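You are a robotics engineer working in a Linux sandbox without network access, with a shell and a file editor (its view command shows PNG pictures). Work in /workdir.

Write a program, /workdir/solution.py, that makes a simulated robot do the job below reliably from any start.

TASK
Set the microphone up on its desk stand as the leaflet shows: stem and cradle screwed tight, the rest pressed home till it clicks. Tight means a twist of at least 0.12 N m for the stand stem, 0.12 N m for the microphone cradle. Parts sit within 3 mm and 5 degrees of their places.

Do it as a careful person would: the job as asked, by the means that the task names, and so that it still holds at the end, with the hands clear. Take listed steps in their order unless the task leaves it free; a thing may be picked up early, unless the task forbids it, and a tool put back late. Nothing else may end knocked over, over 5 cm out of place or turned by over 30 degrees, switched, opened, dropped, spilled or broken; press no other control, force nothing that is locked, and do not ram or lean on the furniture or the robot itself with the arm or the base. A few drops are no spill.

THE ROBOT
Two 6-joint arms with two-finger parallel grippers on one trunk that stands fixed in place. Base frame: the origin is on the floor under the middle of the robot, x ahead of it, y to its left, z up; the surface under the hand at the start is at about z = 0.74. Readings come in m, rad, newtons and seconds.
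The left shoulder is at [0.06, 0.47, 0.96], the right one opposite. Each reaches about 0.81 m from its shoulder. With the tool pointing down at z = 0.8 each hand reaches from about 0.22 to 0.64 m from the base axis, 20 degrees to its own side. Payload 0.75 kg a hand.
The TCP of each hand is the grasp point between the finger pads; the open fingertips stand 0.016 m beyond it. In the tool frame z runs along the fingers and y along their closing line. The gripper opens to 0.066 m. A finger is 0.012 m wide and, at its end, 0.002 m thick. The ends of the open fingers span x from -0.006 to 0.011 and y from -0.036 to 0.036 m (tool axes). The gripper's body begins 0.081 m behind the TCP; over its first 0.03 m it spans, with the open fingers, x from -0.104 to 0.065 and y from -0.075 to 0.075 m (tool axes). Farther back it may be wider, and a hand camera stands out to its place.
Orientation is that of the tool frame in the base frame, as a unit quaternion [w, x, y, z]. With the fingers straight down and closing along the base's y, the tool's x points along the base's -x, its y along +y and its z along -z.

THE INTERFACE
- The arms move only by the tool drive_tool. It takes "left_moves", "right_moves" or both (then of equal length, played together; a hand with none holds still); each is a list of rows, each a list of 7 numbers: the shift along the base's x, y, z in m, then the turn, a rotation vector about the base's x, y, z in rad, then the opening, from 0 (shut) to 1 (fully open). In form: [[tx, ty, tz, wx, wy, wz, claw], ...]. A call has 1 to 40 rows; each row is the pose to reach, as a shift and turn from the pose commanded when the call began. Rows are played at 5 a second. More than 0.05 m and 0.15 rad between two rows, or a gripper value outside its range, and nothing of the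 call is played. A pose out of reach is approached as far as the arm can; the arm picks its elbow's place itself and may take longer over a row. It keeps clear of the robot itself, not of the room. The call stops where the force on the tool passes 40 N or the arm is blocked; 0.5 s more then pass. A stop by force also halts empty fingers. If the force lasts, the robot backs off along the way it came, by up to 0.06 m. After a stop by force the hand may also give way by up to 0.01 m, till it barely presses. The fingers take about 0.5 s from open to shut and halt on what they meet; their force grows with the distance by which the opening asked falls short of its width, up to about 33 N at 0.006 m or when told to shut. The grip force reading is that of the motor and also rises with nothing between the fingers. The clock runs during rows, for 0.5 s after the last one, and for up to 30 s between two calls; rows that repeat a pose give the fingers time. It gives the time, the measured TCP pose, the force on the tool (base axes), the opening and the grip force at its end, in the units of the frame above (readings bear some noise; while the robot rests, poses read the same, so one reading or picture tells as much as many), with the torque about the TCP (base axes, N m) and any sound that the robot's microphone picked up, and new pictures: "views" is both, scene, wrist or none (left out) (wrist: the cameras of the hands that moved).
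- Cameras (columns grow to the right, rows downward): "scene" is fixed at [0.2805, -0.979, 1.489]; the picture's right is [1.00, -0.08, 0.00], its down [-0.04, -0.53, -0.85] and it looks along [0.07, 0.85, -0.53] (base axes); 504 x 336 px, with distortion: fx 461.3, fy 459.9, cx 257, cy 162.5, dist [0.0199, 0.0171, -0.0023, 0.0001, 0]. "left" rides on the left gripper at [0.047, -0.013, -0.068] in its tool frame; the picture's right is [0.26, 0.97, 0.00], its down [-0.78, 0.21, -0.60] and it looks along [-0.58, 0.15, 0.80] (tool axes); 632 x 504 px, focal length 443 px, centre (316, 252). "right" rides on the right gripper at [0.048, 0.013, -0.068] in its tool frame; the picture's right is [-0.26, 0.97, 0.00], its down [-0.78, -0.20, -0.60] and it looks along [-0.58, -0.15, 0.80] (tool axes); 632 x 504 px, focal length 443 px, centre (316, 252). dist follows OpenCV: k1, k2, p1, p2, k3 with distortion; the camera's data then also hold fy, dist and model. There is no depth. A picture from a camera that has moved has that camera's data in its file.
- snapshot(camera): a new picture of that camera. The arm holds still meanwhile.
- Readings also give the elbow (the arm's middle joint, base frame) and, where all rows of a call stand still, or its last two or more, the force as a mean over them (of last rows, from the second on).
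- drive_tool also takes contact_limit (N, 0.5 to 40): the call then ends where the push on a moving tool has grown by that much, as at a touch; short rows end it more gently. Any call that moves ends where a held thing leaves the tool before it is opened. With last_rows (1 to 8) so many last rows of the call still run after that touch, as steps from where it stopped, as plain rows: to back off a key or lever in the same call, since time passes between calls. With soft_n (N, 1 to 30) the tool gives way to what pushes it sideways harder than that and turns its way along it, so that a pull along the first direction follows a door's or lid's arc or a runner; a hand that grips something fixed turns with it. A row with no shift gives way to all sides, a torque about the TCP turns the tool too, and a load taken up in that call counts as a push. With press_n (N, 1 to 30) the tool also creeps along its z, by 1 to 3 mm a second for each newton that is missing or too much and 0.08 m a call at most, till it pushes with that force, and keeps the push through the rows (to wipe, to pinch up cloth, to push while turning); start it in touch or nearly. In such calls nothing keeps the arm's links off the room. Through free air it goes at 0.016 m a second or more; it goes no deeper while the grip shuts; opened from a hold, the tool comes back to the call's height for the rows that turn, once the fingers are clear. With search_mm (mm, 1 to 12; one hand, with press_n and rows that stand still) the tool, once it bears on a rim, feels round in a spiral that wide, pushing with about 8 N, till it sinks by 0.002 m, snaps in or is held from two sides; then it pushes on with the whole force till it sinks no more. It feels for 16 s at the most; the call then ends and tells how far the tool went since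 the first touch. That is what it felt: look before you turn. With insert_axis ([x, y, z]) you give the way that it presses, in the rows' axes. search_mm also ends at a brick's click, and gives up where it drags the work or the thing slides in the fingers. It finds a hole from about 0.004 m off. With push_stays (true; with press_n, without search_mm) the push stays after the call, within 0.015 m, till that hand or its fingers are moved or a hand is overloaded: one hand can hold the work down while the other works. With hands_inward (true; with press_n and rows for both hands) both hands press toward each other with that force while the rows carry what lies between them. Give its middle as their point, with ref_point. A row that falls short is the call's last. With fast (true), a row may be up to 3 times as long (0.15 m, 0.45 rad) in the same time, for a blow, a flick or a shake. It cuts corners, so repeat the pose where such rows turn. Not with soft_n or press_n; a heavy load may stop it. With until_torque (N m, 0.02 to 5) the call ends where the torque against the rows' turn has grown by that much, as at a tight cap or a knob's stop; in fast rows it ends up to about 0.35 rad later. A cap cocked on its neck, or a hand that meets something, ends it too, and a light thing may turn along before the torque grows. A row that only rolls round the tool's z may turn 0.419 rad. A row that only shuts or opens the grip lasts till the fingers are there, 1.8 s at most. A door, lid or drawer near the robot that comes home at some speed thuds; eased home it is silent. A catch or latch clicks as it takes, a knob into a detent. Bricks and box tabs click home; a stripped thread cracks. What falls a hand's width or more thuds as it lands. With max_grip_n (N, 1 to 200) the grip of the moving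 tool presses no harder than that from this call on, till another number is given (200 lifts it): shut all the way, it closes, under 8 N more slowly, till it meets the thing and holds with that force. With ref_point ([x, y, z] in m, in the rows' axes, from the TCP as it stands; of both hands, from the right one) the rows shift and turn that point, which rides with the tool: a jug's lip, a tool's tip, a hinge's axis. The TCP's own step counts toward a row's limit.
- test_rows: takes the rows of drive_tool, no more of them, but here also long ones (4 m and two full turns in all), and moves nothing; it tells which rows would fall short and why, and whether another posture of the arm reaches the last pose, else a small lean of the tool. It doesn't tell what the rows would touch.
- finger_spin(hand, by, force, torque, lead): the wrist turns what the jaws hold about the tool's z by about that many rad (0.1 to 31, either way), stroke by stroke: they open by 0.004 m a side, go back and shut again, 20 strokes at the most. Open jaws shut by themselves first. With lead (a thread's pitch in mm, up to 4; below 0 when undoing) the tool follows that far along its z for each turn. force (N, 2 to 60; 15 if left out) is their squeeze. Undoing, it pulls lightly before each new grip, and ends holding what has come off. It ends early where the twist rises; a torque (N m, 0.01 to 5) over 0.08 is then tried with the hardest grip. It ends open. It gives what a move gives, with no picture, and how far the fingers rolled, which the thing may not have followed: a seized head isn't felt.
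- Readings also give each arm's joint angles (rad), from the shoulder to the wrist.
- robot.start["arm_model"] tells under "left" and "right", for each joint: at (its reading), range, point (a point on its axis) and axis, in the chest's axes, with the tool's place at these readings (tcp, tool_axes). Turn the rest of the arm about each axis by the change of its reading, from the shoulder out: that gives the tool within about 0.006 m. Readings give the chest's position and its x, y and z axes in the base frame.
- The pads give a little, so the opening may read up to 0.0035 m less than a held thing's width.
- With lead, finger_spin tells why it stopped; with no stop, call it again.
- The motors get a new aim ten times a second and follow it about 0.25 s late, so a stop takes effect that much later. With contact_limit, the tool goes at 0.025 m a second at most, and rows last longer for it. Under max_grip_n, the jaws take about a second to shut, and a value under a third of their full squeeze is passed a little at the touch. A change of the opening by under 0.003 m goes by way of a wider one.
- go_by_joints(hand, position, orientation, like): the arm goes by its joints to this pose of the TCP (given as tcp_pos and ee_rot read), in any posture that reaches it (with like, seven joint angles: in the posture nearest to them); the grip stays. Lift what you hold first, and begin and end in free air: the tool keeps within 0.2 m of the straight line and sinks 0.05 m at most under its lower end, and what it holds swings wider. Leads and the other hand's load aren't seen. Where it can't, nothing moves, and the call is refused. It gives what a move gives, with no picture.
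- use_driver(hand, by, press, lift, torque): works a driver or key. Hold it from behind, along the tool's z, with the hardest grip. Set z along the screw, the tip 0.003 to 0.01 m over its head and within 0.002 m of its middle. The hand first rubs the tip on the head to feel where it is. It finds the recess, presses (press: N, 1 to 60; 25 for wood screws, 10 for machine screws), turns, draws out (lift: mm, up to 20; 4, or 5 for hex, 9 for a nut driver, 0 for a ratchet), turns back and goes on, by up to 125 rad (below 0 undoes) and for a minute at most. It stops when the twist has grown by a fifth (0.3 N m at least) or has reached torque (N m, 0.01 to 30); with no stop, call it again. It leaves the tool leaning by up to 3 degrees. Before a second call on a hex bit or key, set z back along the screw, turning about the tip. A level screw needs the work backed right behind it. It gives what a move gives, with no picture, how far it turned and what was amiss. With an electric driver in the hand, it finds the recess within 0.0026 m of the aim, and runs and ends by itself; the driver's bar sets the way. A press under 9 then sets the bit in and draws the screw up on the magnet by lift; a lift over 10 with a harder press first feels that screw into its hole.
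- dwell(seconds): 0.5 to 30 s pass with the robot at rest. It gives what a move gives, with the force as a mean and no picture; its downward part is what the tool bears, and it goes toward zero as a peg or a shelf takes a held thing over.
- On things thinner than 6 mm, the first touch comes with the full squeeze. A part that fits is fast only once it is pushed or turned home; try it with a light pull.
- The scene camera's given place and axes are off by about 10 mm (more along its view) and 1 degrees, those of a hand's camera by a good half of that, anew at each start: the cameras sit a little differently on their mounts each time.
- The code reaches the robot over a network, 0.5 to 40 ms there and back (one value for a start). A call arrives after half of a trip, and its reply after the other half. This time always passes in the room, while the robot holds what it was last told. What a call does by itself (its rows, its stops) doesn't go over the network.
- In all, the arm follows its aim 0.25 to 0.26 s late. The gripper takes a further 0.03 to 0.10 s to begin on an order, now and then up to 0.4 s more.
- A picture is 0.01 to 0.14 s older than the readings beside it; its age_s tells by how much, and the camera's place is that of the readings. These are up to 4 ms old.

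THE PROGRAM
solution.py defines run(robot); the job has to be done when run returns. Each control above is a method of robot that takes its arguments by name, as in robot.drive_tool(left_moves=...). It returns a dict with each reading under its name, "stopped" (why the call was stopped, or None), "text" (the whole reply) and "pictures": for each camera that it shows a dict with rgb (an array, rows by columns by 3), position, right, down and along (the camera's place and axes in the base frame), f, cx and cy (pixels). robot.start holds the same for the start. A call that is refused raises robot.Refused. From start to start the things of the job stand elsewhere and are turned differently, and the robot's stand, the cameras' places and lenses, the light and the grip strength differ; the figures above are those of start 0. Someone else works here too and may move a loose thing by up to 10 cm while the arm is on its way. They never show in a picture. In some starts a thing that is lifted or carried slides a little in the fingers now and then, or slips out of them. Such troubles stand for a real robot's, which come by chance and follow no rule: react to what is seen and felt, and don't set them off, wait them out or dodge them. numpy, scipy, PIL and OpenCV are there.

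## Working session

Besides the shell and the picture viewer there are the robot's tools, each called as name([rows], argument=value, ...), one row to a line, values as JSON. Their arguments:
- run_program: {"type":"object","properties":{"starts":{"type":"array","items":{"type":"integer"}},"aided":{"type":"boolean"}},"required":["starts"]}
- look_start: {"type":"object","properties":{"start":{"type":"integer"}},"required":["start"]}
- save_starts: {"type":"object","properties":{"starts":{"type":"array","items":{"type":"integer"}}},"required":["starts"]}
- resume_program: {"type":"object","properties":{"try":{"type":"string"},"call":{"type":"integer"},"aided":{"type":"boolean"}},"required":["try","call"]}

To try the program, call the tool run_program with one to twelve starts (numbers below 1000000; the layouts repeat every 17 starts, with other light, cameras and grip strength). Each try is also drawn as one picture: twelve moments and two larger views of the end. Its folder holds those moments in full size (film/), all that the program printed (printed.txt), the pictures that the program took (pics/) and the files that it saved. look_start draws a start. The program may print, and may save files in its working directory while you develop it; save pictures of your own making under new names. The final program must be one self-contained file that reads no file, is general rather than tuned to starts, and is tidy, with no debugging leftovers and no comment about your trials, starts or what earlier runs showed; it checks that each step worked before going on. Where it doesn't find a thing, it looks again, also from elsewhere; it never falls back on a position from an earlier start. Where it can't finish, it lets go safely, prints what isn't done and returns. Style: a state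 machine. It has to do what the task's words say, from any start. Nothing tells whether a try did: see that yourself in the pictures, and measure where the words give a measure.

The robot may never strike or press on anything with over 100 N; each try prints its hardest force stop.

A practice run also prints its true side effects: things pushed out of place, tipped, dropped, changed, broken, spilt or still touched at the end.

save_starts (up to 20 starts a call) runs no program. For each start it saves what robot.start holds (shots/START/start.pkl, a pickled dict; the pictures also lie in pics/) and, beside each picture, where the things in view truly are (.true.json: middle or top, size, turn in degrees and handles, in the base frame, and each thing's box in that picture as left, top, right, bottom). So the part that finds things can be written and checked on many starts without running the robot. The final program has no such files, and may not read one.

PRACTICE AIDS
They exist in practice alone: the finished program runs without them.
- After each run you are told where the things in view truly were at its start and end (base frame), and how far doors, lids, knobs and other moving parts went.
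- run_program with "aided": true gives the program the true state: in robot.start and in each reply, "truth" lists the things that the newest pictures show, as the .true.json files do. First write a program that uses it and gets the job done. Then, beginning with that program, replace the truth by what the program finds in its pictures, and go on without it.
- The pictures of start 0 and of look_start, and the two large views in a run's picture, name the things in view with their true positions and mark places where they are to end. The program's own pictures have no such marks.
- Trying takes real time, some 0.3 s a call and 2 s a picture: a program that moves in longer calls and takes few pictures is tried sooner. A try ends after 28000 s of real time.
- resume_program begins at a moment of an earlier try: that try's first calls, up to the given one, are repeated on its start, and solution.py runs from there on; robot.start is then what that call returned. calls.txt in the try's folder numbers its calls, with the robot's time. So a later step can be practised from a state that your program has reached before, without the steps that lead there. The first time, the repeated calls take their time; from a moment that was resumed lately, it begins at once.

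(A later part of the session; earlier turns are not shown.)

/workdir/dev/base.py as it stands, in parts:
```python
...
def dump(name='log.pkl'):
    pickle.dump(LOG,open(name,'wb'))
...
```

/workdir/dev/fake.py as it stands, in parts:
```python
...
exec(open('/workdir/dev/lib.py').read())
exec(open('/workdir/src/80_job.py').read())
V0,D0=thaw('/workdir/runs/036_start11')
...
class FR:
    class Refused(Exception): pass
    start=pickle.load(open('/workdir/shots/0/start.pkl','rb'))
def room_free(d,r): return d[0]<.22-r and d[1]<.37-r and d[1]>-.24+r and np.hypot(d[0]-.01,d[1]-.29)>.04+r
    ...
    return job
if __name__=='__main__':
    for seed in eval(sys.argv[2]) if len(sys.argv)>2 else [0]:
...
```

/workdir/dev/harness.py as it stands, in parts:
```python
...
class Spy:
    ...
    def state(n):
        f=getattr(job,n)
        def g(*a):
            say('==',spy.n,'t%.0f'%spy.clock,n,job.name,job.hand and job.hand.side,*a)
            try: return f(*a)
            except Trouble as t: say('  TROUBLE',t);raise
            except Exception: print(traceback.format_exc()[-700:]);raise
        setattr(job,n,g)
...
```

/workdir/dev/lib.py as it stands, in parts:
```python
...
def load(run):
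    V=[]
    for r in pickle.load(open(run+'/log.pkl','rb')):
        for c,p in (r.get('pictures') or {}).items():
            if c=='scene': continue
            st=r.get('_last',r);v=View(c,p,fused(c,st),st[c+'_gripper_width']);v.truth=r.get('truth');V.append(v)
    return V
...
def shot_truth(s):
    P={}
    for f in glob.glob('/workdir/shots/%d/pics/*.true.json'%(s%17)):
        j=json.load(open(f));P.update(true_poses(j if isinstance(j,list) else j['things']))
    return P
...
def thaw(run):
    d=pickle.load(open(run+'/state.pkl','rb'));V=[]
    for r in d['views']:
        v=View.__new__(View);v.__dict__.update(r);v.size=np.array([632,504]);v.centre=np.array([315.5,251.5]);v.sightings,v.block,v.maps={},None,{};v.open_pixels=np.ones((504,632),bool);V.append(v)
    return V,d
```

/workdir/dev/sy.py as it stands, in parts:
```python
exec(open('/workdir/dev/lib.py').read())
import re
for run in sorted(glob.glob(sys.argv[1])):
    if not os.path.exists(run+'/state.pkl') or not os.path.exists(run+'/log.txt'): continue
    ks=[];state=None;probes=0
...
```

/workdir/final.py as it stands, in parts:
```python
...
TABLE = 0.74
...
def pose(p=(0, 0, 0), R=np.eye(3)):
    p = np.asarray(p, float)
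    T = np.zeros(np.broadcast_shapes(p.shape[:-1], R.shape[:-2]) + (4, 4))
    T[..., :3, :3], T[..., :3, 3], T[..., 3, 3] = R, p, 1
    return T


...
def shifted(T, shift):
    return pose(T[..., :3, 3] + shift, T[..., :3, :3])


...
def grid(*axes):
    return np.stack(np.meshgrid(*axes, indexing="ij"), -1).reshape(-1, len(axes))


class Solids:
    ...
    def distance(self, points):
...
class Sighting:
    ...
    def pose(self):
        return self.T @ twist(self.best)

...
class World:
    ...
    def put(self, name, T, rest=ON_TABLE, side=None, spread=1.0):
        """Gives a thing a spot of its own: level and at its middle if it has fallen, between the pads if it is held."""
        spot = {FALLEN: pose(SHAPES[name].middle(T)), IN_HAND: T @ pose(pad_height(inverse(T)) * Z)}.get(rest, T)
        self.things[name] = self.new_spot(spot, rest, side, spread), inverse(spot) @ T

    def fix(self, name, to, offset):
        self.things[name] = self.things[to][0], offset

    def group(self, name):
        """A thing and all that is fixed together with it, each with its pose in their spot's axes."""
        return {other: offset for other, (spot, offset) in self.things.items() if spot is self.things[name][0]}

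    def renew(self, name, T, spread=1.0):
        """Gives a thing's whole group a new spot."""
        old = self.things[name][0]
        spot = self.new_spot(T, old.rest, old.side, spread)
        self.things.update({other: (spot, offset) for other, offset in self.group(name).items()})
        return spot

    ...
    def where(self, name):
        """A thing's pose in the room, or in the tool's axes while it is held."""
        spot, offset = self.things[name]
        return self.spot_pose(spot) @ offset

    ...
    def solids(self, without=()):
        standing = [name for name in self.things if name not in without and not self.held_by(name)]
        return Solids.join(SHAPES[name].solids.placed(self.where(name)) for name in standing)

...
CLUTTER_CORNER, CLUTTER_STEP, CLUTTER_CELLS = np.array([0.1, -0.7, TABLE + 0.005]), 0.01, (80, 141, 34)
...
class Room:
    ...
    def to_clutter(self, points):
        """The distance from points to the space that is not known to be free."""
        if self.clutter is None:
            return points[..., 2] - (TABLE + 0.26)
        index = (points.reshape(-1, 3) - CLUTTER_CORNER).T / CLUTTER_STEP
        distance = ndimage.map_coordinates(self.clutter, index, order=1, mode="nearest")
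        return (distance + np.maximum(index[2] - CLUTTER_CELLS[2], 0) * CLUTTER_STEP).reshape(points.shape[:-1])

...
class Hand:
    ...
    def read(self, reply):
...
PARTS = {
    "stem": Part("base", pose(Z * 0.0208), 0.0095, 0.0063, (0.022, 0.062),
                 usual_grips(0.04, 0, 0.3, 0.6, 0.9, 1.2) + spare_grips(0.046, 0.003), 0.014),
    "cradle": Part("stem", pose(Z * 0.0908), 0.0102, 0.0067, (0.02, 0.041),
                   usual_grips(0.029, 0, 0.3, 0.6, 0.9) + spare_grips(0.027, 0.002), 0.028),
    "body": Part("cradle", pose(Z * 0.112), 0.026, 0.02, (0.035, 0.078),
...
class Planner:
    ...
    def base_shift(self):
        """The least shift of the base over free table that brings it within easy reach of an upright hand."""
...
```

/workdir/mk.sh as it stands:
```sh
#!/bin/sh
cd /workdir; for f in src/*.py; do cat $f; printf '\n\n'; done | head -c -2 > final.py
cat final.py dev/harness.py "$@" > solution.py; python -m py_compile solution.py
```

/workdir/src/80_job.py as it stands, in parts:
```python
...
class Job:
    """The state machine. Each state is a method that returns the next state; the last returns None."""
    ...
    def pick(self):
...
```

```bash
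cd /workdir; export OMP_NUM_THREADS=1 OPENBLAS_NUM_THREADS=1; cat > dev/hs.py <<'E'
# collects situations in which a moved part cannot be picked (real clutter maps)
exec(open('/workdir/dev/lib.py').read())
exec(open('/workdir/src/80_job.py').read())
class FR:
    class Refused(Exception): pass
    start=pickle.load(open('/workdir/shots/0/start.pkl','rb'))
CELLS=CLUTTER_CORNER+CLUTTER_STEP*grid(*map(np.arange,CLUTTER_CELLS))
def clutter_of(L):
    f='/workdir/dev/cl_%d.npy'%L
    if not os.path.exists(f):
        run=[r for r in sorted(glob.glob('/workdir/runs/0[45][0-9]_start*')) if int(r.split('start')[1])%17==L and os.path.exists(r+'/state.pkl') and os.path.exists(r+'/log.txt') and 'survey' in open(r+'/log.txt').read()][-1]
        np.save(f,pickle.load(open(run+'/state.pkl','rb'))['clutter']<0)
    return np.load(f)
def scene(L,name,p=None):
    job=Job(FR());w=job.world;P=shot_truth(L)
    if L in(3,6,7,15,16):
        w.put('base',P['base']);P['base']=shifted(P['base'],job.planner.base_shift())
    for n in('base','holder','stem','cradle','body','grille'): w.put(n,P[n])
    w.fix('shield','holder',pose())
    for n in list(PARTS)[:list(PARTS).index(name)]: w.fix(n,'base',PARTS[n].seat)
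    taken=clutter_of(L)
    if p is not None:
        key='holder' if name=='shield' else name
        w.renew(key,pose((*p,TABLE),w.where(key)[:3,:3]))
        near=np.flatnonzero(np.hypot(*(CELLS[:,:2]-p).T)<.06);t=taken.reshape(-1).copy()
        low=near[(CELLS[near,2]<TABLE+.01)&(w.solids([n for n in w.things if n not in w.group(key)]).distance(CELLS[near])<.03)]
        for i in low: t[i:i+CLUTTER_CELLS[2]]=False
        taken=t.reshape(CLUTTER_CELLS)
    job.room.clutter=(ndimage.distance_transform_edt(~taken)-ndimage.distance_transform_edt(taken))*CLUTTER_STEP
    return job
def can(job,name):
    try: return job.planner.pick(name)
    except Trouble: return None
if __name__=='__main__':
    bad=[];n=0
    for L in eval(sys.argv[1]):
        rng=np.random.default_rng(L)
        for name in PARTS:
            job=scene(L,name);w=job.world;key='holder' if name=='shield' else name;T=w.where(key);others=w.solids(w.group(key));r=dict(stem=.015,cradle=.022,body=.015,grille=.019,shield=.034)[name]
            got=0
            for _ in range(200):
                a=rng.uniform(0,2*np.pi);p=T[:3,3]+rng.uniform(.04,.1)*np.array([np.cos(a),np.sin(a),0])
                if others.distance(p[None]+.01*Z)[0]<r+.012 or job.room.to_clutter(p[None]+.005*Z)[0]<r-.01 or not .26<p[0]<.645 or abs(p[1]-w.where('base')[1,3])>.27: continue
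                n+=1;got+=1
                if not can(scene(L,name,p[:2]),name): bad.append((L,name,p[:2]));print(L,name,p[:2].round(3),flush=True)
                if got==int(sys.argv[2]): break
        pickle.dump((n,bad),open('/workdir/dev/hs.pkl','wb'))
    print(n,'cases',len(bad),'bad')
E
nohup python dev/hs.py 'range(17)' 5 > o1.txt 2>&1 &
sleep 20; cat o1.txt
```

```text
(no output)
```

run_program(starts=[125,128])

```text
start 125: the program ran to its end; ended at 861 s after 487 calls; force stops 0; side effects: none; picture: runs/065_start125/film.png
truly, at the start (base frame, m): stand stem middle [0.535, 0.212, 0.78], turned -17.0 degrees; microphone cradle middle [0.588, -0.049, 0.763], turned 168.0 degrees; microphone body middle [0.625, -0.136, 0.799], turned 174.0 degrees; mesh grille middle [0.328, -0.178, 0.766], turned -19.0 degrees; pop shield middle [0.468, 0.143, 0.869], turned -70.0 degrees; cassette album middle [0.435, -0.385, 0.774], turned -22.0 degrees; scrap tray middle [0.47, 0.625, 0.754], turned -88.0 degrees; valve guard middle [0.456, 0.445, 0.859], turned -90.0 degrees; stand base middle [0.44, -0.028, 0.758], turned -90.0 degrees; milky valve middle [0.456, 0.419, 0.828], turned -90.0 degrees; brown mailer left inner wall middle [0.265, -0.423, 0.741], turned to 0.0 degrees (shut 90.0, open 0.0); thumb nut middle [0.456, 0.377, 0.892], turned -90.0 degrees; valve preamp middle [0.48, 0.445, 0.817], turned -90.0 degrees; brown mailer left back ear middle [0.358, -0.52, 0.741], turned to 0.0 degrees (shut 90.0, open 0.0); brown mailer left outer wall middle [0.265, -0.504, 0.741], turned to -0.0 degrees (shut 90.0, open 0.0); brown mailer left lid wing middle [0.451, -0.525, 0.741], turned to 0.0 degrees (shut 90.0,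 open 0.0)
truly, at the end (base frame, m): stand stem middle [0.434, -0.032, 0.801], turned 58.0 degrees; microphone cradle middle [0.434, -0.032, 0.854], turned -163.0 degrees; microphone body middle [0.434, -0.032, 0.91], turned -176.0 degrees; mesh grille middle [0.434, -0.032, 0.962], turned -108.0 degrees; pop shield middle [0.424, -0.091, 0.882], turned -101.0 degrees; thumb nut middle [0.456, 0.513, 0.892], turned -90.0 degrees; valve guard middle [0.456, 0.445, 0.859], turned -90.0 degrees; thumb nut middle [0.456, 0.377, 0.892], turned -90.0 degrees; valve middle [0.456, 0.471, 0.828], turned -90.0 degrees; milky valve middle [0.456, 0.419, 0.828], turned -90.0 degrees; brown mailer left outer wall middle [0.265, -0.504, 0.741], turned to -0.0 degrees (shut 90.0, open 0.0); brown mailer left inner wall middle [0.265, -0.423, 0.741], turned to 0.0 degrees (shut 90.0, open 0.0); brown mailer left back ear middle [0.358, -0.52, 0.741], turned to 0.0 degrees (shut 90.0, open 0.0); brown mailer left front ear middle [0.173, -0.52, 0.741], turned to -0.0 degrees (shut 90.0, open 0.0); cassette album middle [0.435, -0.385, 0.774], turned -22.0 degrees; brown mailer middle [0.265, -0.63, 0.741], turned -90.0 degrees
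truly, parts that move: brown mailer left inner wall turns from 90 (shut) to 0 (open) degrees: 0 at the start, 0 to 0 on the way, 0 at the end; brown mailer left back ear turns from 90 (shut) to 0 (open) degrees: 0 at the start, 0 to 0 on the way, 0 at the end; brown mailer left outer wall turns from 90 (shut) to 0 (open) degrees: -0 at the start, -0 to -0 on the way, -0 at the end; brown mailer left lid wing turns from 90 (shut) to 0 (open) degrees: 0 at the start, 0 to 0 on the way, 0 at the end; brown mailer back wall turns from 90 (shut) to 0 (open) degrees: -0 at the start, -0 to -0 on the way, -0 at the end; brown mailer lid turns from 90 (shut) to 0 (open) degrees: -0 at the start, -0 to -0 on the way, -0 at the end; brown mailer left front ear turns from 90 (shut) to 0 (open) degrees: -0 at the start, -0 to -0 on the way, -0 at the end; preamp gain knob turns from -140 (shut) to 140 (open) degrees: -140 at the start, -140 to -140 on the way, -140 at the end
The microphone is set up.
487 calls, cpu 107, 321 MB ['done', 'done', 'done', 'done', 'done']

start 128: the program ran to its end; ended at 853 s after 497 calls; force stops 0; side effects: none; picture: runs/065_start128/film.png
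truly, at the start (base frame, m): stand stem middle [0.37, 0.029, 0.78], turned -51.0 degrees; microphone cradle middle [0.335, -0.163, 0.763], turned 38.0 degrees; microphone body middle [0.589, -0.225, 0.799], turned -130.0 degrees; mesh grille middle [0.636, -0.145, 0.766], turned -166.0 degrees; pop shield middle [0.524, -0.005, 0.869], turned -27.0 degrees; new valve middle [0.5, 0.17, 0.791], turned -90.0 degrees; thumb nut middle [0.506, 0.277, 0.892], turned -90.0 degrees; shield holder middle [0.524, -0.005, 0.752], turned -27.0 degrees; valve holder middle [0.5, 0.17, 0.751], turned -90.0 degrees; stand base middle [0.49, -0.128, 0.758], turned -90.0 degrees; valve guard middle [0.506, 0.345, 0.859], turned -90.0 degrees; preamp gain knob middle [0.463, 0.281, 0.764], turned to -140.0 degrees (shut -140.0, open 140.0); thumb nut middle [0.506, 0.413, 0.892], turned -90.0 degrees; valve preamp middle [0.53, 0.345, 0.817], turned -90.0 degrees
truly, at the end (base frame, m): stand stem middle [0.49, -0.12, 0.801], turned -66.0 degrees; microphone cradle middle [0.49, -0.12, 0.854], turned 32.0 degrees; microphone body middle [0.49, -0.12, 0.91], turned -141.0 degrees; mesh grille middle [0.49, -0.12, 0.962], turned -171.0 degrees; pop shield middle [0.489, -0.18, 0.882], turned -91.0 degrees; thumb nut middle [0.506, 0.413, 0.892], turned -90.0 degrees; valve guard middle [0.506, 0.345, 0.859], turned -90.0 degrees; brown mailer left inner wall middle [0.315, -0.523, 0.741], turned to 0.0 degrees (shut 90.0, open 0.0); thumb nut middle [0.506, 0.277, 0.892], turned -90.0 degrees; valve middle [0.506, 0.371, 0.828], turned -90.0 degrees; cassette album middle [0.485, -0.485, 0.774], turned -22.0 degrees; milky valve middle [0.506, 0.319, 0.828], turned -90.0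 degrees
truly, parts that move: preamp gain knob turns from -140 (shut) to 140 (open) degrees: -140 at the start, -140 to -140 on the way, -140 at the end; brown mailer left inner wall turns from 90 (shut) to 0 (open) degrees: 0 at the start, 0 to 0 on the way, 0 at the end; brown mailer left wall top turns from 90 (shut) to 0 (open) degrees: 0 at the start, 0 to 0 on the way, 0 at the end; brown mailer left outer wall turns from 90 (shut) to 0 (open) degrees: -0 at the start, -0 to -0 on the way, -0 at the end; brown mailer left back ear turns from 90 (shut) to 0 (open) degrees: 0 at the start, 0 to 0 on the way, 0 at the end; brown mailer left lid wing turns from 90 (shut) to 0 (open) degrees: 0 at the start, 0 to 0 on the way, 0 at the end; brown mailer back wall turns from 90 (shut) to 0 (open) degrees: -0 at the start, -0 to -0 on the way, -0 at the end; brown mailer left front ear turns from 90 (shut) to 0 (open) degrees: -0 at the start, -0 to -0 on the way, -0 at the end
The microphone is set up.
497 calls, cpu 113, 322 MB ['done', 'done', 'done', 'done', 'done']
```

```bash
cd /workdir; cat o1.txt | tr '\n' ';'; ls runs | tail -3
```

```text
6 cradle [ 0.644 -0.059];14 grille [0.644 0.049];425 cases 2 bad;064_start128
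065_start125
065_start128
```

```bash
cd /workdir; ./mk.sh; cp final.py solution.py; cmp final.py bak/final_062.py && echo same; wc -l src/*; cat src/74_plan.py
```

```text
same
    17 src/00_head.py
   133 src/10_geom.py
    78 src/20_arm.py
   142 src/30_shapes.py
   191 src/40_picture.py
   407 src/50_world.py
   203 src/60_room.py
   263 src/70_hand.py
   228 src/72_scout.py
   312 src/74_plan.py
   388 src/80_job.py
  2362 total
# ---------------------------------------------------------------- choosing a hand and a grasp

HEADINGS, ROLLS = np.arange(72) * np.pi / 36, np.linspace(-2.7, 2.7, 55)
BACK_OFF, HIGH_BACK_OFF, LIFT, HOVER, SET_DOWN_FROM = 0.06, 0.08, 0.04, 0.016, 0.05
SOCKET = np.array([0.06015, 0, 0.028])
LONGEST_STROKE = 2.9
PROBES = grid(np.linspace(-7.2, 7.2, 37), np.linspace(-4, 4, 21), [0]) * MM


@dataclass(frozen=True)
class Grip:
    """A way to hold a part: at a height on its axis, from any of some sides.

    The tool is tilted from straight above, and may stop short of its full depth.
    """
    height: float
    tilt: float
    cost: float
    sides: int
    short: float = 0.0

    @property
    def headings(self):
        return HEADINGS[::len(HEADINGS) // self.sides]

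    def holds(self):
        return backed(grasps(Z * self.height, self.headings, self.tilt), self.short)


def usual_grips(height, *tilts, cost=0.0, sides=len(HEADINGS)):
    return [Grip(height, tilt, cost + 0.12 * i, sides) for i, tilt in enumerate(tilts)]


def spare_grips(height, short, cost=0.4, sides=len(HEADINGS)):
    """Grips for a part that has fallen over, with the camera on either side of it."""
    return [Grip(height, sign * tilt, cost + 0.6 * tilt - 0.2 * sign, sides, short)
            for sign in (1, -1) for tilt in (0.9, 1.05, 1.25, 1.4, 1.57, 1.75, 1.9, 2.1, 2.3)]


@dataclass(frozen=True)
class Part:
    """A part's place in the base's axes, and how it is gripped.

    Lowered on to its partner, it can meet the rim at entry over its seat, and is past the rim at inside.
    It can be seated only while the pads hold it between the two heights in firm.
    """
    partner: str
    seat: np.ndarray
    entry: float
    inside: float
    firm: tuple
    grips: list
    turning_height: float = None
    back_off: float = BACK_OFF


PARTS = {
    "stem": Part("base", pose(Z * 0.0208), 0.0095, 0.0063, (0.022, 0.062),
                 usual_grips(0.04, 0, 0.3, 0.6, 0.9, 1.2) + spare_grips(0.046, 0.003), 0.014),
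    "cradle": Part("stem", pose(Z * 0.0908), 0.0102, 0.0067, (0.02, 0.041),
                   usual_grips(0.029, 0, 0.3, 0.6, 0.9) + spare_grips(0.027, 0.002), 0.028),
    "body": Part("cradle", pose(Z * 0.112), 0.026, 0.02, (0.035, 0.078),
                 usual_grips(0.062, 0.6, 0.3, 0.9, 1.2) + spare_grips(0.06, 0.002)),
    "grille": Part("body", pose(Z * 0.197), 0.034, 0.024, (0.012, 0.037),
                   usual_grips(0.024, 0.6, 0.9, 0.3) + spare_grips(0.026, 0.002)),
    "shield": Part("base", pose((0.06015, 0, 0.0124)), 0.0148, 0.0096, (0.03, 0.108),
                   usual_grips(0.044, 1.08, 1.02, cost=-0.6, sides=2) + usual_grips(0.128, 1.25, 1.4)
                   + usual_grips(0.078, 1.25, 1.4, cost=1) + spare_grips(0.051, 0.006, sides=2)
                   + spare_grips(0.128, 0.005) + spare_grips(0.09, 0.005, 1.2), back_off=0.035),
}


def grasps(point, headings, tilt):
    """Tool poses, in a thing's axes, that have a point of it between the pads."""
    return pose(point, pointing(headings, tilt)) @ pose(-PAD)


def width_in(name, hold):
    """The width of a thing where a tool pose in its axes has it between the pads."""
    return SHAPES[name].width(pad_height(hold))


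def opening_for(name, hold, fallen=False):
    return min(FULL_OPENING, width_in(name, hold) + (GAP if fallen else 0.03))


def backed(tools, distance=BACK_OFF):
    return tools @ pose(-distance * Z)


def standing_off(tools, distance=BACK_OFF):
    """Poses short of a grasp from which the camera has the thing well in view."""
    return tools @ pose((0.018, 0, -distance))


def ease(Q):
    """How easy postures are, up to 1: under 0 at a joint's end, at full stretch or with a straight wrist."""
    margin = np.minimum(Q - JOINT_LOW, JOINT_HIGH - Q).min(-1)
    worst = np.min([margin / 0.25 - 0.1, (Q[..., 2] - 0.48) / 0.35, (np.abs(Q[..., 4]) - 0.15) / 0.35], 0)
    return np.nan_to_num(np.minimum(worst, 1), nan=-1)


def likeliest_hole(misses, eye):
    """Where to try next for a hole that is believed to be at the origin, after meeting its rim at some points.

    The belief is least sure along the line of sight from the eye.
    """
    probes = PROBES @ spin(2, np.arctan2(eye[1], eye[0])).T

    def would_enter(points):
        return np.exp(-(np.linalg.norm((probes[:, None] - points)[..., :2], axis=2) / (1.1 * MM)) ** 4)

    chance = np.exp(-np.linalg.norm(PROBES / [1.8, 0.8, 1], axis=1) / MM)
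    chance *= np.prod(1 - 0.85 * would_enter(np.reshape(misses, (-1, 3))), 1)
    return probes[np.argmax(would_enter(probes) @ chance)]


class Planner:
    """Rates the ways to take hold of things and to bring them to their places."""

    def __init__(self, world, room, hands):
        self.world, self.room, self.hands = world, room, hands

    def rate(self, hand, tools, passed, width, touching, load=None, extra=Solids()):
        """How good each tool pose is to work at (not at all up to 0), given the poses passed on the way."""
        Q = hand.joints(tools, np.zeros(6))
        score = ease(Q)
        for T in (tools, *passed):
            good = score > 0
            P = hand.joints(T[good], Q[good])
            free = self.room.clearance(hand.side, P, width, load, touching, extra)
            score[good] = np.min([score[good], (free - 0.002) / 0.016, ease(P) + 0.4], 0)
        return np.where(score > 0, score + 0.2 * np.nan_to_num(np.cos(Q[:, 3] / 2) * np.cos(Q[:, 5] / 2)), -9)

    def rate_picks(self, hand, name, T, holds):
        """Rates taking up a part that is at T with each of some holds of one grip."""
        tools = T @ holds
        passed = standing_off(tools), backed(tools, BACK_OFF / 2), shifted(tools, LIFT * Z)
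        return self.rate(hand, tools, passed, opening_for(name, holds[0], lean_of(T) > 0.5), (name, "table"))

    def rate_places(self, hand, name, hold, turns):
        """Rates seating a part that is held in one way, turned about its axis by each of the turns."""
        part = PARTS[name]
        if not part.firm[0] < pad_height(hold) < part.firm[1]:
            return np.full(len(turns), -9.0)
        tools = self.world.where("base") @ part.seat @ pose(R=spin(2, turns)) @ hold
        above = shifted(tools, Z * (part.entry + HOVER))
        passed = above, backed(tools, part.back_off / 2), backed(tools, part.back_off)
        score = self.rate(hand, tools, passed, opening_for(name, hold), (name,))
        carried = self.rate(hand, above, [], width_in(name, hold), (part.partner, "base"), (name, inverse(hold)))
        return np.minimum(score, carried + 0.3)

    def seatable(self, hand, name, grip):
        """How good each hold of a grip is for seating a part. The shield fits two ways round, the rest any way."""
        score = self.rate_places(hand, name, grip.holds()[0], grip.headings)
        return np.maximum(score, 0.6 * np.roll(score, grip.sides // 2) if name == "shield" else score.max())

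    def usable(self, hand, name, grip):
        """Like seatable; but a high hold, from which the other hand can take the part and seat it, counts too."""
        if grip.height < PARTS[name].firm[1]:
            return self.seatable(hand, name, grip)
        taker = self.room.other_hand(hand.side)
        can_seat = any(self.seatable(taker, name, low).max() > 0 for low in PARTS[name].grips[:2])
        return np.where(can_seat, 0.3 + 0.2 * np.cos(grip.headings) ** 2, -9)

    def ways(self, name):
        return [(hand, grip) for hand in self.hands.values() for grip in PARTS[name].grips]

    def best_pick(self, name, T, ways, usable):
        """The best of some ways to take up a part that is at T, as its score, hand and hold.

        A hold that has to be given up again on the table is the last choice.
        """
        options = [(-np.inf, None, None)]
        for hand, grip in ways:
            holds = grip.holds()
            picks = self.rate_picks(hand, name, T, holds)
            if picks.max() > 0:
                places = usable(hand, name, grip)
                direct = np.minimum(picks, places) + 0.2 * (picks + places)
                score = np.where(places > 0, direct, 0.7 * picks - 5) - grip.cost
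                options += [(score[i], hand, holds[i]) for i in np.flatnonzero(picks > 0)]
        return max(options, key=lambda option: option[0])

    def pick(self, name):
        """The best hand and hold to take up a part. One that is hemmed in is gripped higher or lower than usual."""
        for shift in np.array([0, -0.5, 0.5, -1, 1]) * min(0.016, 0.18 * SHAPES[name].height):
            ways = [(hand, replace(grip, height=grip.height + shift)) for hand, grip in self.ways(name)]
            _, hand, hold = self.best_pick(name, self.world.where(name), ways, self.usable)
            if hand:
                return hand, hold
        raise Trouble(f"no hand can take up the {name}")

    def place(self, hand, name):
        """The best turn about its axis with which to seat a held part, or None."""
        turns = np.array([0, np.pi]) if name == "shield" else HEADINGS
        score = self.rate_places(hand, name, inverse(self.world.where(name)), turns)
        return pose(R=spin(2, turns[score.argmax()])) if score.max() > 0 else None

    def put_down(self, hand, name):
        """A free place near by and a stance for a held part, if possible such that it can be taken up for seating."""
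        world, shape, held = self.world, SHAPES[name], self.world.where(name)
        hold, now = inverse(held), hand.tool @ held
        level = pose(R=spin(2, np.array([0, np.pi]) + (name != "shield") * np.arctan2(hold[0, 1], hold[1, 1])))
        stances = np.array([*shape.stance(FALLEN_PITCHES[name][0]) @ level] + [pose()] * (name != "shield"))
        cells = now[:3, 3] * [1, 1, 0] + grid(*[np.linspace(-0.32, 0.32, 17)] * 2, [TABLE])
        cells = cells[(np.abs(cells - WORK_MIDDLE - world.where("base")[1, 3] * Y)[:, :2] < WORK_SPAN).all(1)]
        poses = (pose(R=spin(2, yaw_of(now))) @ turned(0.524)[:, None] @ stances).reshape(-1, 1, 4, 4)
        poses = shifted(poses, cells).reshape(-1, 4, 4)
        tools = shifted(poses, 0.004 * Z) @ hold
        score = self.rate(hand, tools, [shifted(tools, SET_DOWN_FROM * Z), backed(tools)], hand.width + GAP,
                          ("table",), (name, held))
        good = score > max(0, 0.7 * score.max())
        if not good.any():
            raise Trouble(f"there is no place to put the {name} down")
        poses, cost = poses[good], travel_length(hand.joints(tools[good], np.zeros(6)) - hand.q)
        cost -= 3 * np.minimum(world.solids().distance(shape.middle(poses)), 0.1)
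        usable = functools.cache(self.usable)
        ways = [(taker, grip) for taker, grip in self.ways(name) if usable(taker, name, grip).max() > 0]
        some = {*np.argsort(cost)[:8], *self.room.random.permutation(len(poses))[:24]}
        return poses[max(some, key=lambda i: min(self.best_pick(name, poses[i], ways, usable)[0], 0.7) - cost[i])]

    def hand_over(self, giver, taker, name):
        """A posture in which the giver holds a part out, and the hold with which the other hand takes it, or None."""
        held, options = self.world.where(name), []
        cells = grid([0.34, 0.4, 0.46], np.arange(-0.15, 0.16, 0.05), [0.86, 0.94, 1.02], HEADINGS[::3])
        poses = pose(cells[:, :3], spin(2, cells[:, 3]))
        tools = poses @ inverse(held)
        giving = np.minimum(self.rate(giver, tools, [backed(tools)], 0.04, (), (name, held)), 1)
        free = np.minimum(self.world.solids().distance(cells[:, :3]), 0.12)
        awkward = 0.4 * np.linalg.norm(cells[:, :3] - WORK_MIDDLE, axis=1) - 1.5 * free
        for grip in PARTS[name].grips[:6]:
            holds, places = grip.holds(), self.usable(taker, name, grip)
            gaps = SHAPES[name].solids.distance(apply(holds, BODY_BALLS[:, :3]).reshape(-1, 3)).reshape(len(holds), -1)
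            good = (places > 0) & ((gaps - BODY_BALLS[:, 3]).min(1) > 0.01)
            holds, places = holds[good], places[good]
            takes = poses[:, None] @ holds
            apart = -(takes[..., :3, 2] * tools[:, None, :3, 2]).sum(-1)
            promise = np.minimum(np.minimum(giving[:, None], places), ease(taker.joints(takes, np.zeros(6))))
            promise = np.where(promise > 0, promise + 0.5 * np.clip(apart + 1, 0, 1.7), -9).max(1, initial=-9)
            for i in np.argsort(awkward - promise)[:min(20, np.sum(promise > 0))]:
                q = giver.joints(tools[i], np.zeros(6))
                arm, part = self.room.arm_solids(giver.side, q, 0.04), SHAPES[name].solids.placed(poses[i])
                score = np.min([self.rate(taker, standing_off(takes[i]), [], 0.04, (), extra=arm + part),
                                self.rate(taker, takes[i], [], 0.04, (), extra=arm), places], 0) + 0.1 * places
                if score.max() > 0:
                    merit = min(score.max(), giving[i] + 0.1) - grip.cost - awkward[i]
                    options.append((merit, q, holds[score.argmax()]))
        return max(options, key=lambda option: option[0])[1:] if options else None

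    def upright_posture(self, hand, name, T):
        height = PARTS[name].turning_height + PAD[2]
        return hand.joints(pose(T[..., :3, 3] + Z * height, pointing(0, 0)), np.zeros(6)) * [1, 1, 1, 1, 1, 0]

    def roll_room(self, hand, name):
        """For each of the ROLLS, the room that an upright hand has at a part on the stand, and on its way there."""
        Q = self.upright_posture(hand, name, self.world.where(name)) + np.outer(ROLLS, np.eye(6)[5])
        if ease(Q).max() <= 0:
            return np.zeros((2, len(Q)))
        T, width = self.world.tool(hand.side, Q), SHAPES[name].width(PARTS[name].turning_height) + GAP
        passed = T, backed(T, HIGH_BACK_OFF / 2), backed(T, HIGH_BACK_OFF), standing_off(T, HIGH_BACK_OFF)
        free = [np.where(within_range(P), self.room.clearance(hand.side, P, width, None, (name, "base", "stem")), 1)
                for P in hand.joints(np.array(passed), Q)]
        return free[0], np.min(free, 0)

    def stroke(self, name):
        """A hand that can turn a part on the stand far with its tool upright, or None.

        With it come the first and the last roll of a stroke, and the roll at which to come and go.
        """
        rooms = {hand: self.roll_room(hand, name) for hand in self.hands.values()}
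        for margin, least in ((0.015, 18), (0.008, 12), (0.003, 6)):
            for hand, (free, overhead) in rooms.items():
                labels, _ = ndimage.label(free > margin)
                span = labels == np.bincount(labels, labels > 0).argmax()
                if labels.any() and span.sum() >= least and overhead[span].max() > margin:
                    rolls = ROLLS[span]
                    spare = max(0, rolls[-1] - rolls[0] - LONGEST_STROKE) / 2
                    way_in = np.minimum(overhead[span], 0.03) - 0.002 * np.abs(rolls - rolls[0] - spare)
                    return hand, rolls[0] + spare, rolls[-1] - spare, rolls[way_in.argmax()]
        return None

    def upright_ease(self, T):
        """How easily the better hand gets upright over the cradle's seat, for poses of the base."""
        return np.max([ease(self.upright_posture(hand, "cradle", shifted(T @ PARTS["cradle"].seat, 0.007 * Z)))
                       for hand in self.hands.values()], 0)

    def base_shift(self):
        """The least shift of the base over free table that brings it within easy reach of an upright hand."""
        T, others = self.world.where("base"), self.world.solids(self.world.group("base"))
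        shifts = grid(np.arange(-0.15, 0.1501, 0.005), np.arange(-0.15, 0.1501, 0.005), [0])
        length = np.linalg.norm(shifts, axis=1)
        free = np.min([others.distance(apply(T, np.array([[x, 0, 0.01]])) + part * shifts) - radius
                       for x, radius in ((0, 0.055), (0.06, 0.016)) for part in (0.25, 0.5, 0.75, 1)], 0)
        easy = self.upright_ease(shifted(T, shifts))
        score = np.minimum(easy, 0.6) + 15 * np.minimum(free, 0.02) - 4 * length - 40 * np.maximum(length - 0.04, 0)
        score[(easy < 0.15) | (free < 0.004)] = -np.inf
        if not np.isfinite(score.max()):
            raise Trouble("the base cannot be brought within reach")
        return shifts[score.argmax()]

    def drag(self, shift):
        """The best hand and grasp on the base's socket for shifting the base."""
        holds = np.vstack([grasps(SOCKET, HEADINGS[::18], tilt) for tilt in (0.1, 0.35, 0.6, 0.85)])
        tools = self.world.where("base") @ holds
        passed = standing_off(tools), shifted(tools, shift), shifted(backed(tools), shift)
        opening = width_in("base", holds[0]) + GAP
        scores = {hand: self.rate(hand, tools, passed, opening, ("base",)) for hand in self.hands.values()}
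        hand = max(scores, key=lambda hand: scores[hand].max())
        if scores[hand].max() <= 0:
            raise Trouble("no hand can take hold of the base")
        return hand, holds[scores[hand].argmax()]
```

```bash
cd /workdir; cat src/80_job.py
```

```text
# ---------------------------------------------------------------- the job

LOOSE, ENTERED, FAST, CHECKED = "not put on", "put on but not fast", "fast but not checked", "done"
STIFF_TWIST, TIGHT_TWIST, AMPLE_TWIST = 0.09, 0.19, 0.36
MOST_TROUBLES = 12


class Job:
    """The state machine. Each state is a method that returns the next state; the last returns None."""

    def __init__(self, robot):
        self.robot, self.world = robot, World()
        self.room = Room(self.world)
        self.hands = {side: Hand(robot, side, self.world, self.room) for side in ("right", "left")}
        for side, hand in self.hands.items():
            self.world.add(View(side, robot.start["pictures"][side], hand.q, hand.width))
        self.scout = Scout(self.world, self.room, self.hands)
        self.planner = Planner(self.world, self.room, self.hands)
        self.stage = dict.fromkeys(PARTS, LOOSE)
        self.name = self.hand = self.lie = self.missing = None
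        self.stiff, self.troubles_in_hand, self.misses = False, 0, []
        self.presses, self.has_clicked = 0, False
        self.troubles = dict.fromkeys([None, *PARTS], 0)

    def run(self):
        state = self.survey
        while state:
            try:
                state = state()
            except Exception as trouble:
                print("Trouble:", trouble)
                self.missing = getattr(trouble, "missing", self.missing)
                self.troubles[self.name] += getattr(trouble, "weight", 1)
                state = self.recover if self.troubles[self.name] < 2 * MOST_TROUBLES else self.finish

    # ---- helpers

    @property
    def part(self):
        return PARTS[self.name]

    @property
    def opening(self):
        """How far the fingers open to let go of the held part."""
        return min(FULL_OPENING, self.hand.width + 0.031)

    def seat(self):
        return self.world.where("base") @ self.part.seat

    def off_seat(self, q=None):
        """The part's pose in the axes of its seat; if it is held, also for another posture of the arm."""
        T, side = self.world.where(self.name), self.world.held_by(self.name)
        if side:
            T = self.world.tool(side, self.hands[side].q if q is None else q) @ T
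        return inverse(self.seat()) @ T

    def is_on(self, highest=None):
        """Whether the part is over its seat, and past the rim or else not over a given height."""
        *across, height = self.off_seat()[:3, 3]
        highest = highest or (self.part.entry + self.part.inside) / 2 - 0.3 * MM
        return np.hypot(*across) < 7 * MM and -4 * MM < height < highest

    def over_seat(self, height):
        """The pose that the held part is to have at a height over its seat."""
        return self.seat() @ pose(height * Z) @ self.lie

    def aim(self, height):
        return self.over_seat(height) @ inverse(self.world.where(self.name))

    def reach_for(self, hand, name, hold, opening, distance=BACK_OFF):
        """Brings the open fingers round a thing, looking at it from close by first."""
        hand.grip(opening)
        hand.travel(hand.joints(hand.eased(standing_off(self.world.where(name) @ hold, distance)), np.zeros(6)))
        view = self.scout.glance(hand, name)
        least = CLEARLY_SEEN - 0.03 * (1 + self.troubles[self.name])
        if self.world.rest(name) == ON_TABLE and (self.world.shows([view], name) or 0) < least:
            raise Missing(name)
        hand.move(hand.eased(backed(self.world.where(name) @ hold, distance / 2)))
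        hand.settle(self.world.where(name) @ hold, PAD, within=2 * MM)

    def close_on(self, hand, name, hold):
        """Looks once more, centres the fingers and grips."""
        self.scout.glance(hand, name)
        hand.settle(self.world.where(name) @ hold, PAD)
        hand.grip(0)
        if not -0.0045 < hand.width - width_in(name, hold) < 0.002:
            raise Trouble(f"the fingers did not close on the {name}")

    def line_up(self, offset):
        """Brings the held part to just over the rim, at an offset from the middle."""
        self.lie[:3, 3] = offset
        for _ in range(3):
            self.hand.settle(self.aim(self.part.entry + 4 * MM), self.world.where(self.name)[:3, 3], 0.8 * MM, 0.004)
            self.scout.glance(self.hand, self.name, "base")
            if np.linalg.norm((self.off_seat()[:3, 3] - offset)[:2]) < 1.2 * MM:
                break

    def take_over(self, hand):
        """Notes that the part now goes with the hand."""
        self.hand, self.troubles_in_hand, self.misses, hand.clicked = hand, 0, [], False
        self.world.put(self.name, inverse(hand.tool) @ self.world.where(self.name), IN_HAND, hand.side)

    def let_go(self):
        """Leaves the part on the stand."""
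        hand, height = self.hand, np.clip(self.off_seat()[2, 3], 0, self.part.entry)
        hand.push(0.5)
        self.world.put(self.name, self.seat() @ pose(height * Z, self.lie[:3, :3]), ON_STAND)
        hand.grip(self.opening)
        hand.back_off(self.part.back_off)

    def set_down(self):
        """Lowers the held part on to a free spot of the table till it bears, and leaves it there."""
        world, hand = self.world, self.scout.use(self.hand)
        world.refit(hand.view(), self.name)
        T = self.planner.put_down(hand, self.name)
        hand.travel(hand.joints(shifted(T, SET_DOWN_FROM * Z) @ inverse(world.where(self.name)), np.zeros(6)))
        world.refit(hand.view(), self.name)
        hand.clicked = False
        hand.lower(shifted(T, -0.015 * Z), 3)
        hand.push(0.5)
        world.put(self.name, shifted(T, (hand.tool @ world.where(self.name) - T)[:3, 3] * [1, 1, 0]),
                  ON_TABLE if lean_of(T) < 0.1 else FALLEN, spread=2)
        hand.grip(hand.width + GAP)
        hand.back_off(BACK_OFF)

    # ---- states

    def survey(self):
        self.scout.survey()
        return self.choose

    def choose(self):
        """Picks the next step from what is done and what is in hand."""
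        self.name = next((name for name, stage in self.stage.items() if stage != CHECKED), None)
        if not self.name or self.troubles[self.name] > MOST_TROUBLES:
            return self.finish
        if self.world.lost:
            return self.find
        if self.world.held_by(self.name):
            return self.carry if self.troubles_in_hand < 3 else self.regrip
        stage = self.stage[self.name]
        if stage == FAST:
            return self.check
        if self.part.turning_height and self.planner.upright_ease(self.world.where("base")) < 0.2 * (stage == LOOSE):
            return self.draw_base_near
        return self.screw if stage == ENTERED and self.part.turning_height else self.pick

    def find(self):
        for name in sorted(self.world.lost, key=lambda name: name != "base"):
            self.scout.find(name)
        if self.world.rest(self.name) != ON_STAND:
            self.stage[self.name] = LOOSE
        elif self.stage[self.name] == LOOSE and self.is_on():
            self.stage[self.name] = ENTERED
        return self.choose

    def draw_base_near(self):
        """Slides the base a little, so that an upright hand reaches over it."""
        world, shift = self.world, self.planner.base_shift()
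        hand, hold = self.planner.drag(shift)
        opening = width_in("base", hold) + GAP
        self.reach_for(self.scout.use(hand), "base", hold, opening)
        self.close_on(hand, "base", hold)
        start = hand.tool
        hand.settle(shifted(start, shift), step=0.004, within=1.5 * MM)
        for name in ["base"] + [self.name] * (world.rest(self.name) == ON_STAND):
            world.renew(name, hand.tool @ inverse(start) @ world.where(name))
        hand.grip(opening)
        hand.back_off(BACK_OFF)
        self.scout.glance(hand, "base")
        return self.choose

    def pick(self):
        hand, hold = self.planner.pick(self.name)
        opening = opening_for(self.name, hold, lean_of(self.world.where(self.name)) > 0.5)
        self.reach_for(self.scout.use(hand), self.name, hold, opening)
        self.close_on(hand, self.name, hold)
        self.take_over(hand)
        if self.stage[self.name] == ENTERED:
            self.lie = pose(R=spin(2, yaw_of(self.off_seat())))
            return self.press
        hand.move(shifted(hand.tool, LIFT * Z), step=0.006)
        self.scout.glance(hand, self.name)
        return self.carry

    def regrip(self):
        """Gives up a hold with which the part does not go on."""
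        return self.hand_over if self.name == "shield" and self.troubles_in_hand < 5 else self.put_down

    def put_down(self):
        """Puts the part down in order to take it up in a better way."""
        self.troubles[self.name] += 1
        self.set_down()
        return self.choose

    def hand_over(self):
        giver, opening = self.hand, self.opening
        taker = self.room.other_hand(giver.side)
        if not (plan := self.planner.hand_over(giver, taker, self.name)):
            return self.put_down
        posture, hold = plan
        giver.travel(posture)
        self.scout.glance(giver, self.name)
        held = self.world.things[self.name]
        self.world.put(self.name, giver.tool @ self.world.where(self.name), HELD_OUT)
        try:
            self.reach_for(taker, self.name, hold, opening_for(self.name, hold))
            self.close_on(taker, self.name, hold)
        except Exception as trouble:
            self.world.things[self.name] = held
            raise Trouble(f"the {self.name} was not handed over: {trouble}")
        giver.grip(opening)
        self.take_over(taker)
        giver.back_off(BACK_OFF)
        self.scout.glance(taker, self.name)
        self.troubles[self.name] += 1
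        return self.choose

    def carry(self):
        """Brings the held part over its partner."""
        hand, part = self.hand, self.part
        self.lie = self.planner.place(hand, self.name)
        if self.lie is None:
            return self.regrip
        mouth = apply(self.seat(), grid([-0.012, 0.012], [-0.012, 0.012], part.entry + np.array([-0.02, -0.01, 0])))
        self.scout.peek(self.scout.use(hand), self.aim(part.entry + HOVER), "base", mouth)
        hand.travel(hand.joints(self.aim(part.entry + HOVER)))
        self.scout.glance(hand, self.name, "base")
        return self.enter

    def enter(self):
        """Lowers the held part past its partner's rim, and tries again close by where it meets the rim."""
        hand, part = self.hand, self.part
        hand.clicked, drifts = False, []
        for _ in range(8):
            if self.planner.place(hand, self.name) is None:
                raise Trouble(f"the {self.name} has slid in the fingers")
            eye = (inverse(self.seat()) @ hand.tool @ self.world.mount(hand.side))[:3, 3]
            offset = likeliest_hole([self.off_seat(q)[:3, 3] for q in self.misses], eye)
            offset = offset - sum(drifts) / (len(drifts) + 1)
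            self.line_up(offset)
            for q in hand.lower(self.over_seat(part.inside - 2 * MM), 5 if part.turning_height else 3)[:1]:
                self.misses.append(q)
                drifts.append((self.off_seat(q)[:3, 3] - offset) * [1, 1, 0])
            self.world.put(self.name, self.world.where(self.name), IN_HAND, hand.side)
            self.scout.glance(hand, self.name, "base")
            if self.is_on():
                self.stage[self.name], self.lie[:2, 3] = ENTERED, self.off_seat()[:2, 3] / 2
                self.presses, self.has_clicked = 0, False
                return self.start_thread if part.turning_height else self.press
            hand.move(shifted(hand.tool, max(0.004, part.entry + 0.004 - self.off_seat()[2, 3]) * Z))
        raise Trouble(f"the {self.name} does not go on")

    def start_thread(self):
        """Gives the part its first bit of a turn, so that it stays on when let go."""
        hand, turns = self.hand, pose(R=spin(2, -0.07 * np.arange(9)))
        tools = self.over_seat(self.off_seat()[2, 3]) @ turns @ inverse(self.world.where(self.name))
        passed = backed(tools), backed(tools, BACK_OFF / 2)
        good = self.planner.rate(hand, tools, passed, self.opening, (self.name,)) > 0.15
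        count = max(1, np.argmin(np.r_[good & within_range(hand.joints(tools)), False]))
        hand.follow(hand.joints(tools[:count]), 4)
        self.lie, self.stiff = self.lie @ turns[count - 1], False
        self.let_go()
        return self.choose

    def screw(self):
        """Turns the part down stroke by stroke with an upright hand, till it is tight."""
        stroke = self.planner.stroke(self.name)
        if not stroke:
            return self.draw_base_near
        hand, first, last, way_in = stroke
        width = SHAPES[self.name].width(self.part.turning_height)
        opening = min(width + GAP, FULL_OPENING)

        def hold(roll):
            T = self.world.where(self.name)
            q = self.planner.upright_posture(hand, self.name, T) + [0, 0, 0, 0, 0, roll]
            return inverse(T) @ self.world.tool(hand.side, q) @ pose(-1.5 * MM * X)

        self.reach_for(self.scout.use(hand), self.name, hold(way_in), opening, HIGH_BACK_OFF)
        for _ in range(int(45 / (last - first))):
            hand.roll(first - hand.q[5], 0.3)
            self.scout.glance(hand, self.name, "base")
            if not self.is_on(self.part.entry + 2 * MM):
                raise Missing(self.name)
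            hand.settle(self.world.where(self.name) @ hold(first), PAD)
            hand.grip(0)
            if abs(hand.width - width) > 0.0045:
                raise Trouble(f"the fingers did not close on the {self.name}")
            if not self.stiff:
                hand.push(8)
                self.stiff = bool(hand.roll(last - first, 0.1, until_torque=0.1)["stopped"])
            tight = self.stiff and self.tighten(hand, last + 0.1)
            hand.push(0.5)
            hand.grip(opening)
            if tight:
                self.stage[self.name] = FAST
                hand.roll(way_in - hand.q[5], 0.3)
                hand.back_off(HIGH_BACK_OFF)
                return self.check
        raise Trouble(f"the {self.name} does not come tight")

    def tighten(self, hand, last):
        """Twists on in small steps up to the last roll, pressing the base to the table. Returns whether it is tight."""
        hand.push(10)
        twists = [0, 0]
        while hand.q[5] < last:
            hand.roll(0.025 if twists[-1] > TIGHT_TWIST else 0.05, 0.1, hold=3)
            twists.append(hand.twist)
            if twists[-1] > AMPLE_TWIST or sum(twist > TIGHT_TWIST for twist in twists) >= 14:
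                return True
            if len(twists) > 7 and np.mean(twists[-4:]) < STIFF_TWIST:
                self.stiff = False
                break
        return False

    def press(self):
        """Pushes the part down till it clicks."""
        hand = self.hand
        hand.lower(self.over_seat(-0.008), 9 + 4 * min(self.presses, 2))
        hand.push(6)
        if not hand.clicked:
            self.scout.glance(hand, self.name, "base")
            if not self.is_on():
                self.stage[self.name] = LOOSE
                raise Trouble(f"the {self.name} has missed its place")
        self.let_go()
        self.presses, self.has_clicked = self.presses + 1, self.has_clicked or hand.clicked
        if not self.has_clicked and self.presses < 3:
            raise Trouble(f"the {self.name} did not click")
        self.stage[self.name] = FAST
        return self.check

    def check(self):
        """Looks whether the part sits in its place."""
        self.scout.inspect(self.name)
        if not self.is_on(2.5 * MM) or lean_of(self.off_seat()) > 0.07:
            self.stage[self.name] = ENTERED
            raise Trouble(f"the {self.name} is not in its place")
        self.world.fix(self.name, "base", self.part.seat)
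        self.stage[self.name] = CHECKED
        return self.choose

    def recover(self):
        """Gets the hands clear after a failed step and notes what has gone missing."""
        world, name = self.world, self.name
        if name is None:
            return self.survey
        for hand in sorted(self.hands.values(), key=lambda hand: bool(hand.load)):
            if hand.load:
                hand.grip(0)
            if hand.has_dropped:
                place = (hand.tool @ hand.load[1])[:3, 3]
                world.lose(name, np.r_[place[:2], TABLE])
                self.stage[name] = LOOSE
            if not hand.load:
                hand.clear_out()
            elif self.stage[name] == ENTERED:
                self.let_go()
            else:
                self.troubles_in_hand += 1
                hand.withdraw(0.03 * Z)
        doubtful = [self.missing]
        if world.rest(name) != ON_STAND:
            doubtful.append(name)
        elif self.missing in ("base", name):
            doubtful = ["base", name]
        for thing in doubtful:
            if thing in world.things and not world.held_by(thing):
                world.lose(thing, world.where(thing)[:3, 3])
        self.missing = None
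        return self.choose

    def finish(self):
        """Puts down what is still held, takes the hands away and tells how the job stands."""
        for hand in sorted(self.hands.values(), key=lambda hand: not hand.load):
            steps = [self.set_down, hand.lower_load, hand.clear_out] if hand.load else []
            for step in steps + [lambda: self.scout.park(hand)]:
                try:
                    step()
                except Exception as trouble:
                    print("Trouble:", trouble)
        left = [f"the {name} is {stage}" for name, stage in self.stage.items() if stage != CHECKED]
        print("Not done: " + "; ".join(left) + "." if left else "The microphone is set up.")


def run(robot):
    Job(robot).run()
```

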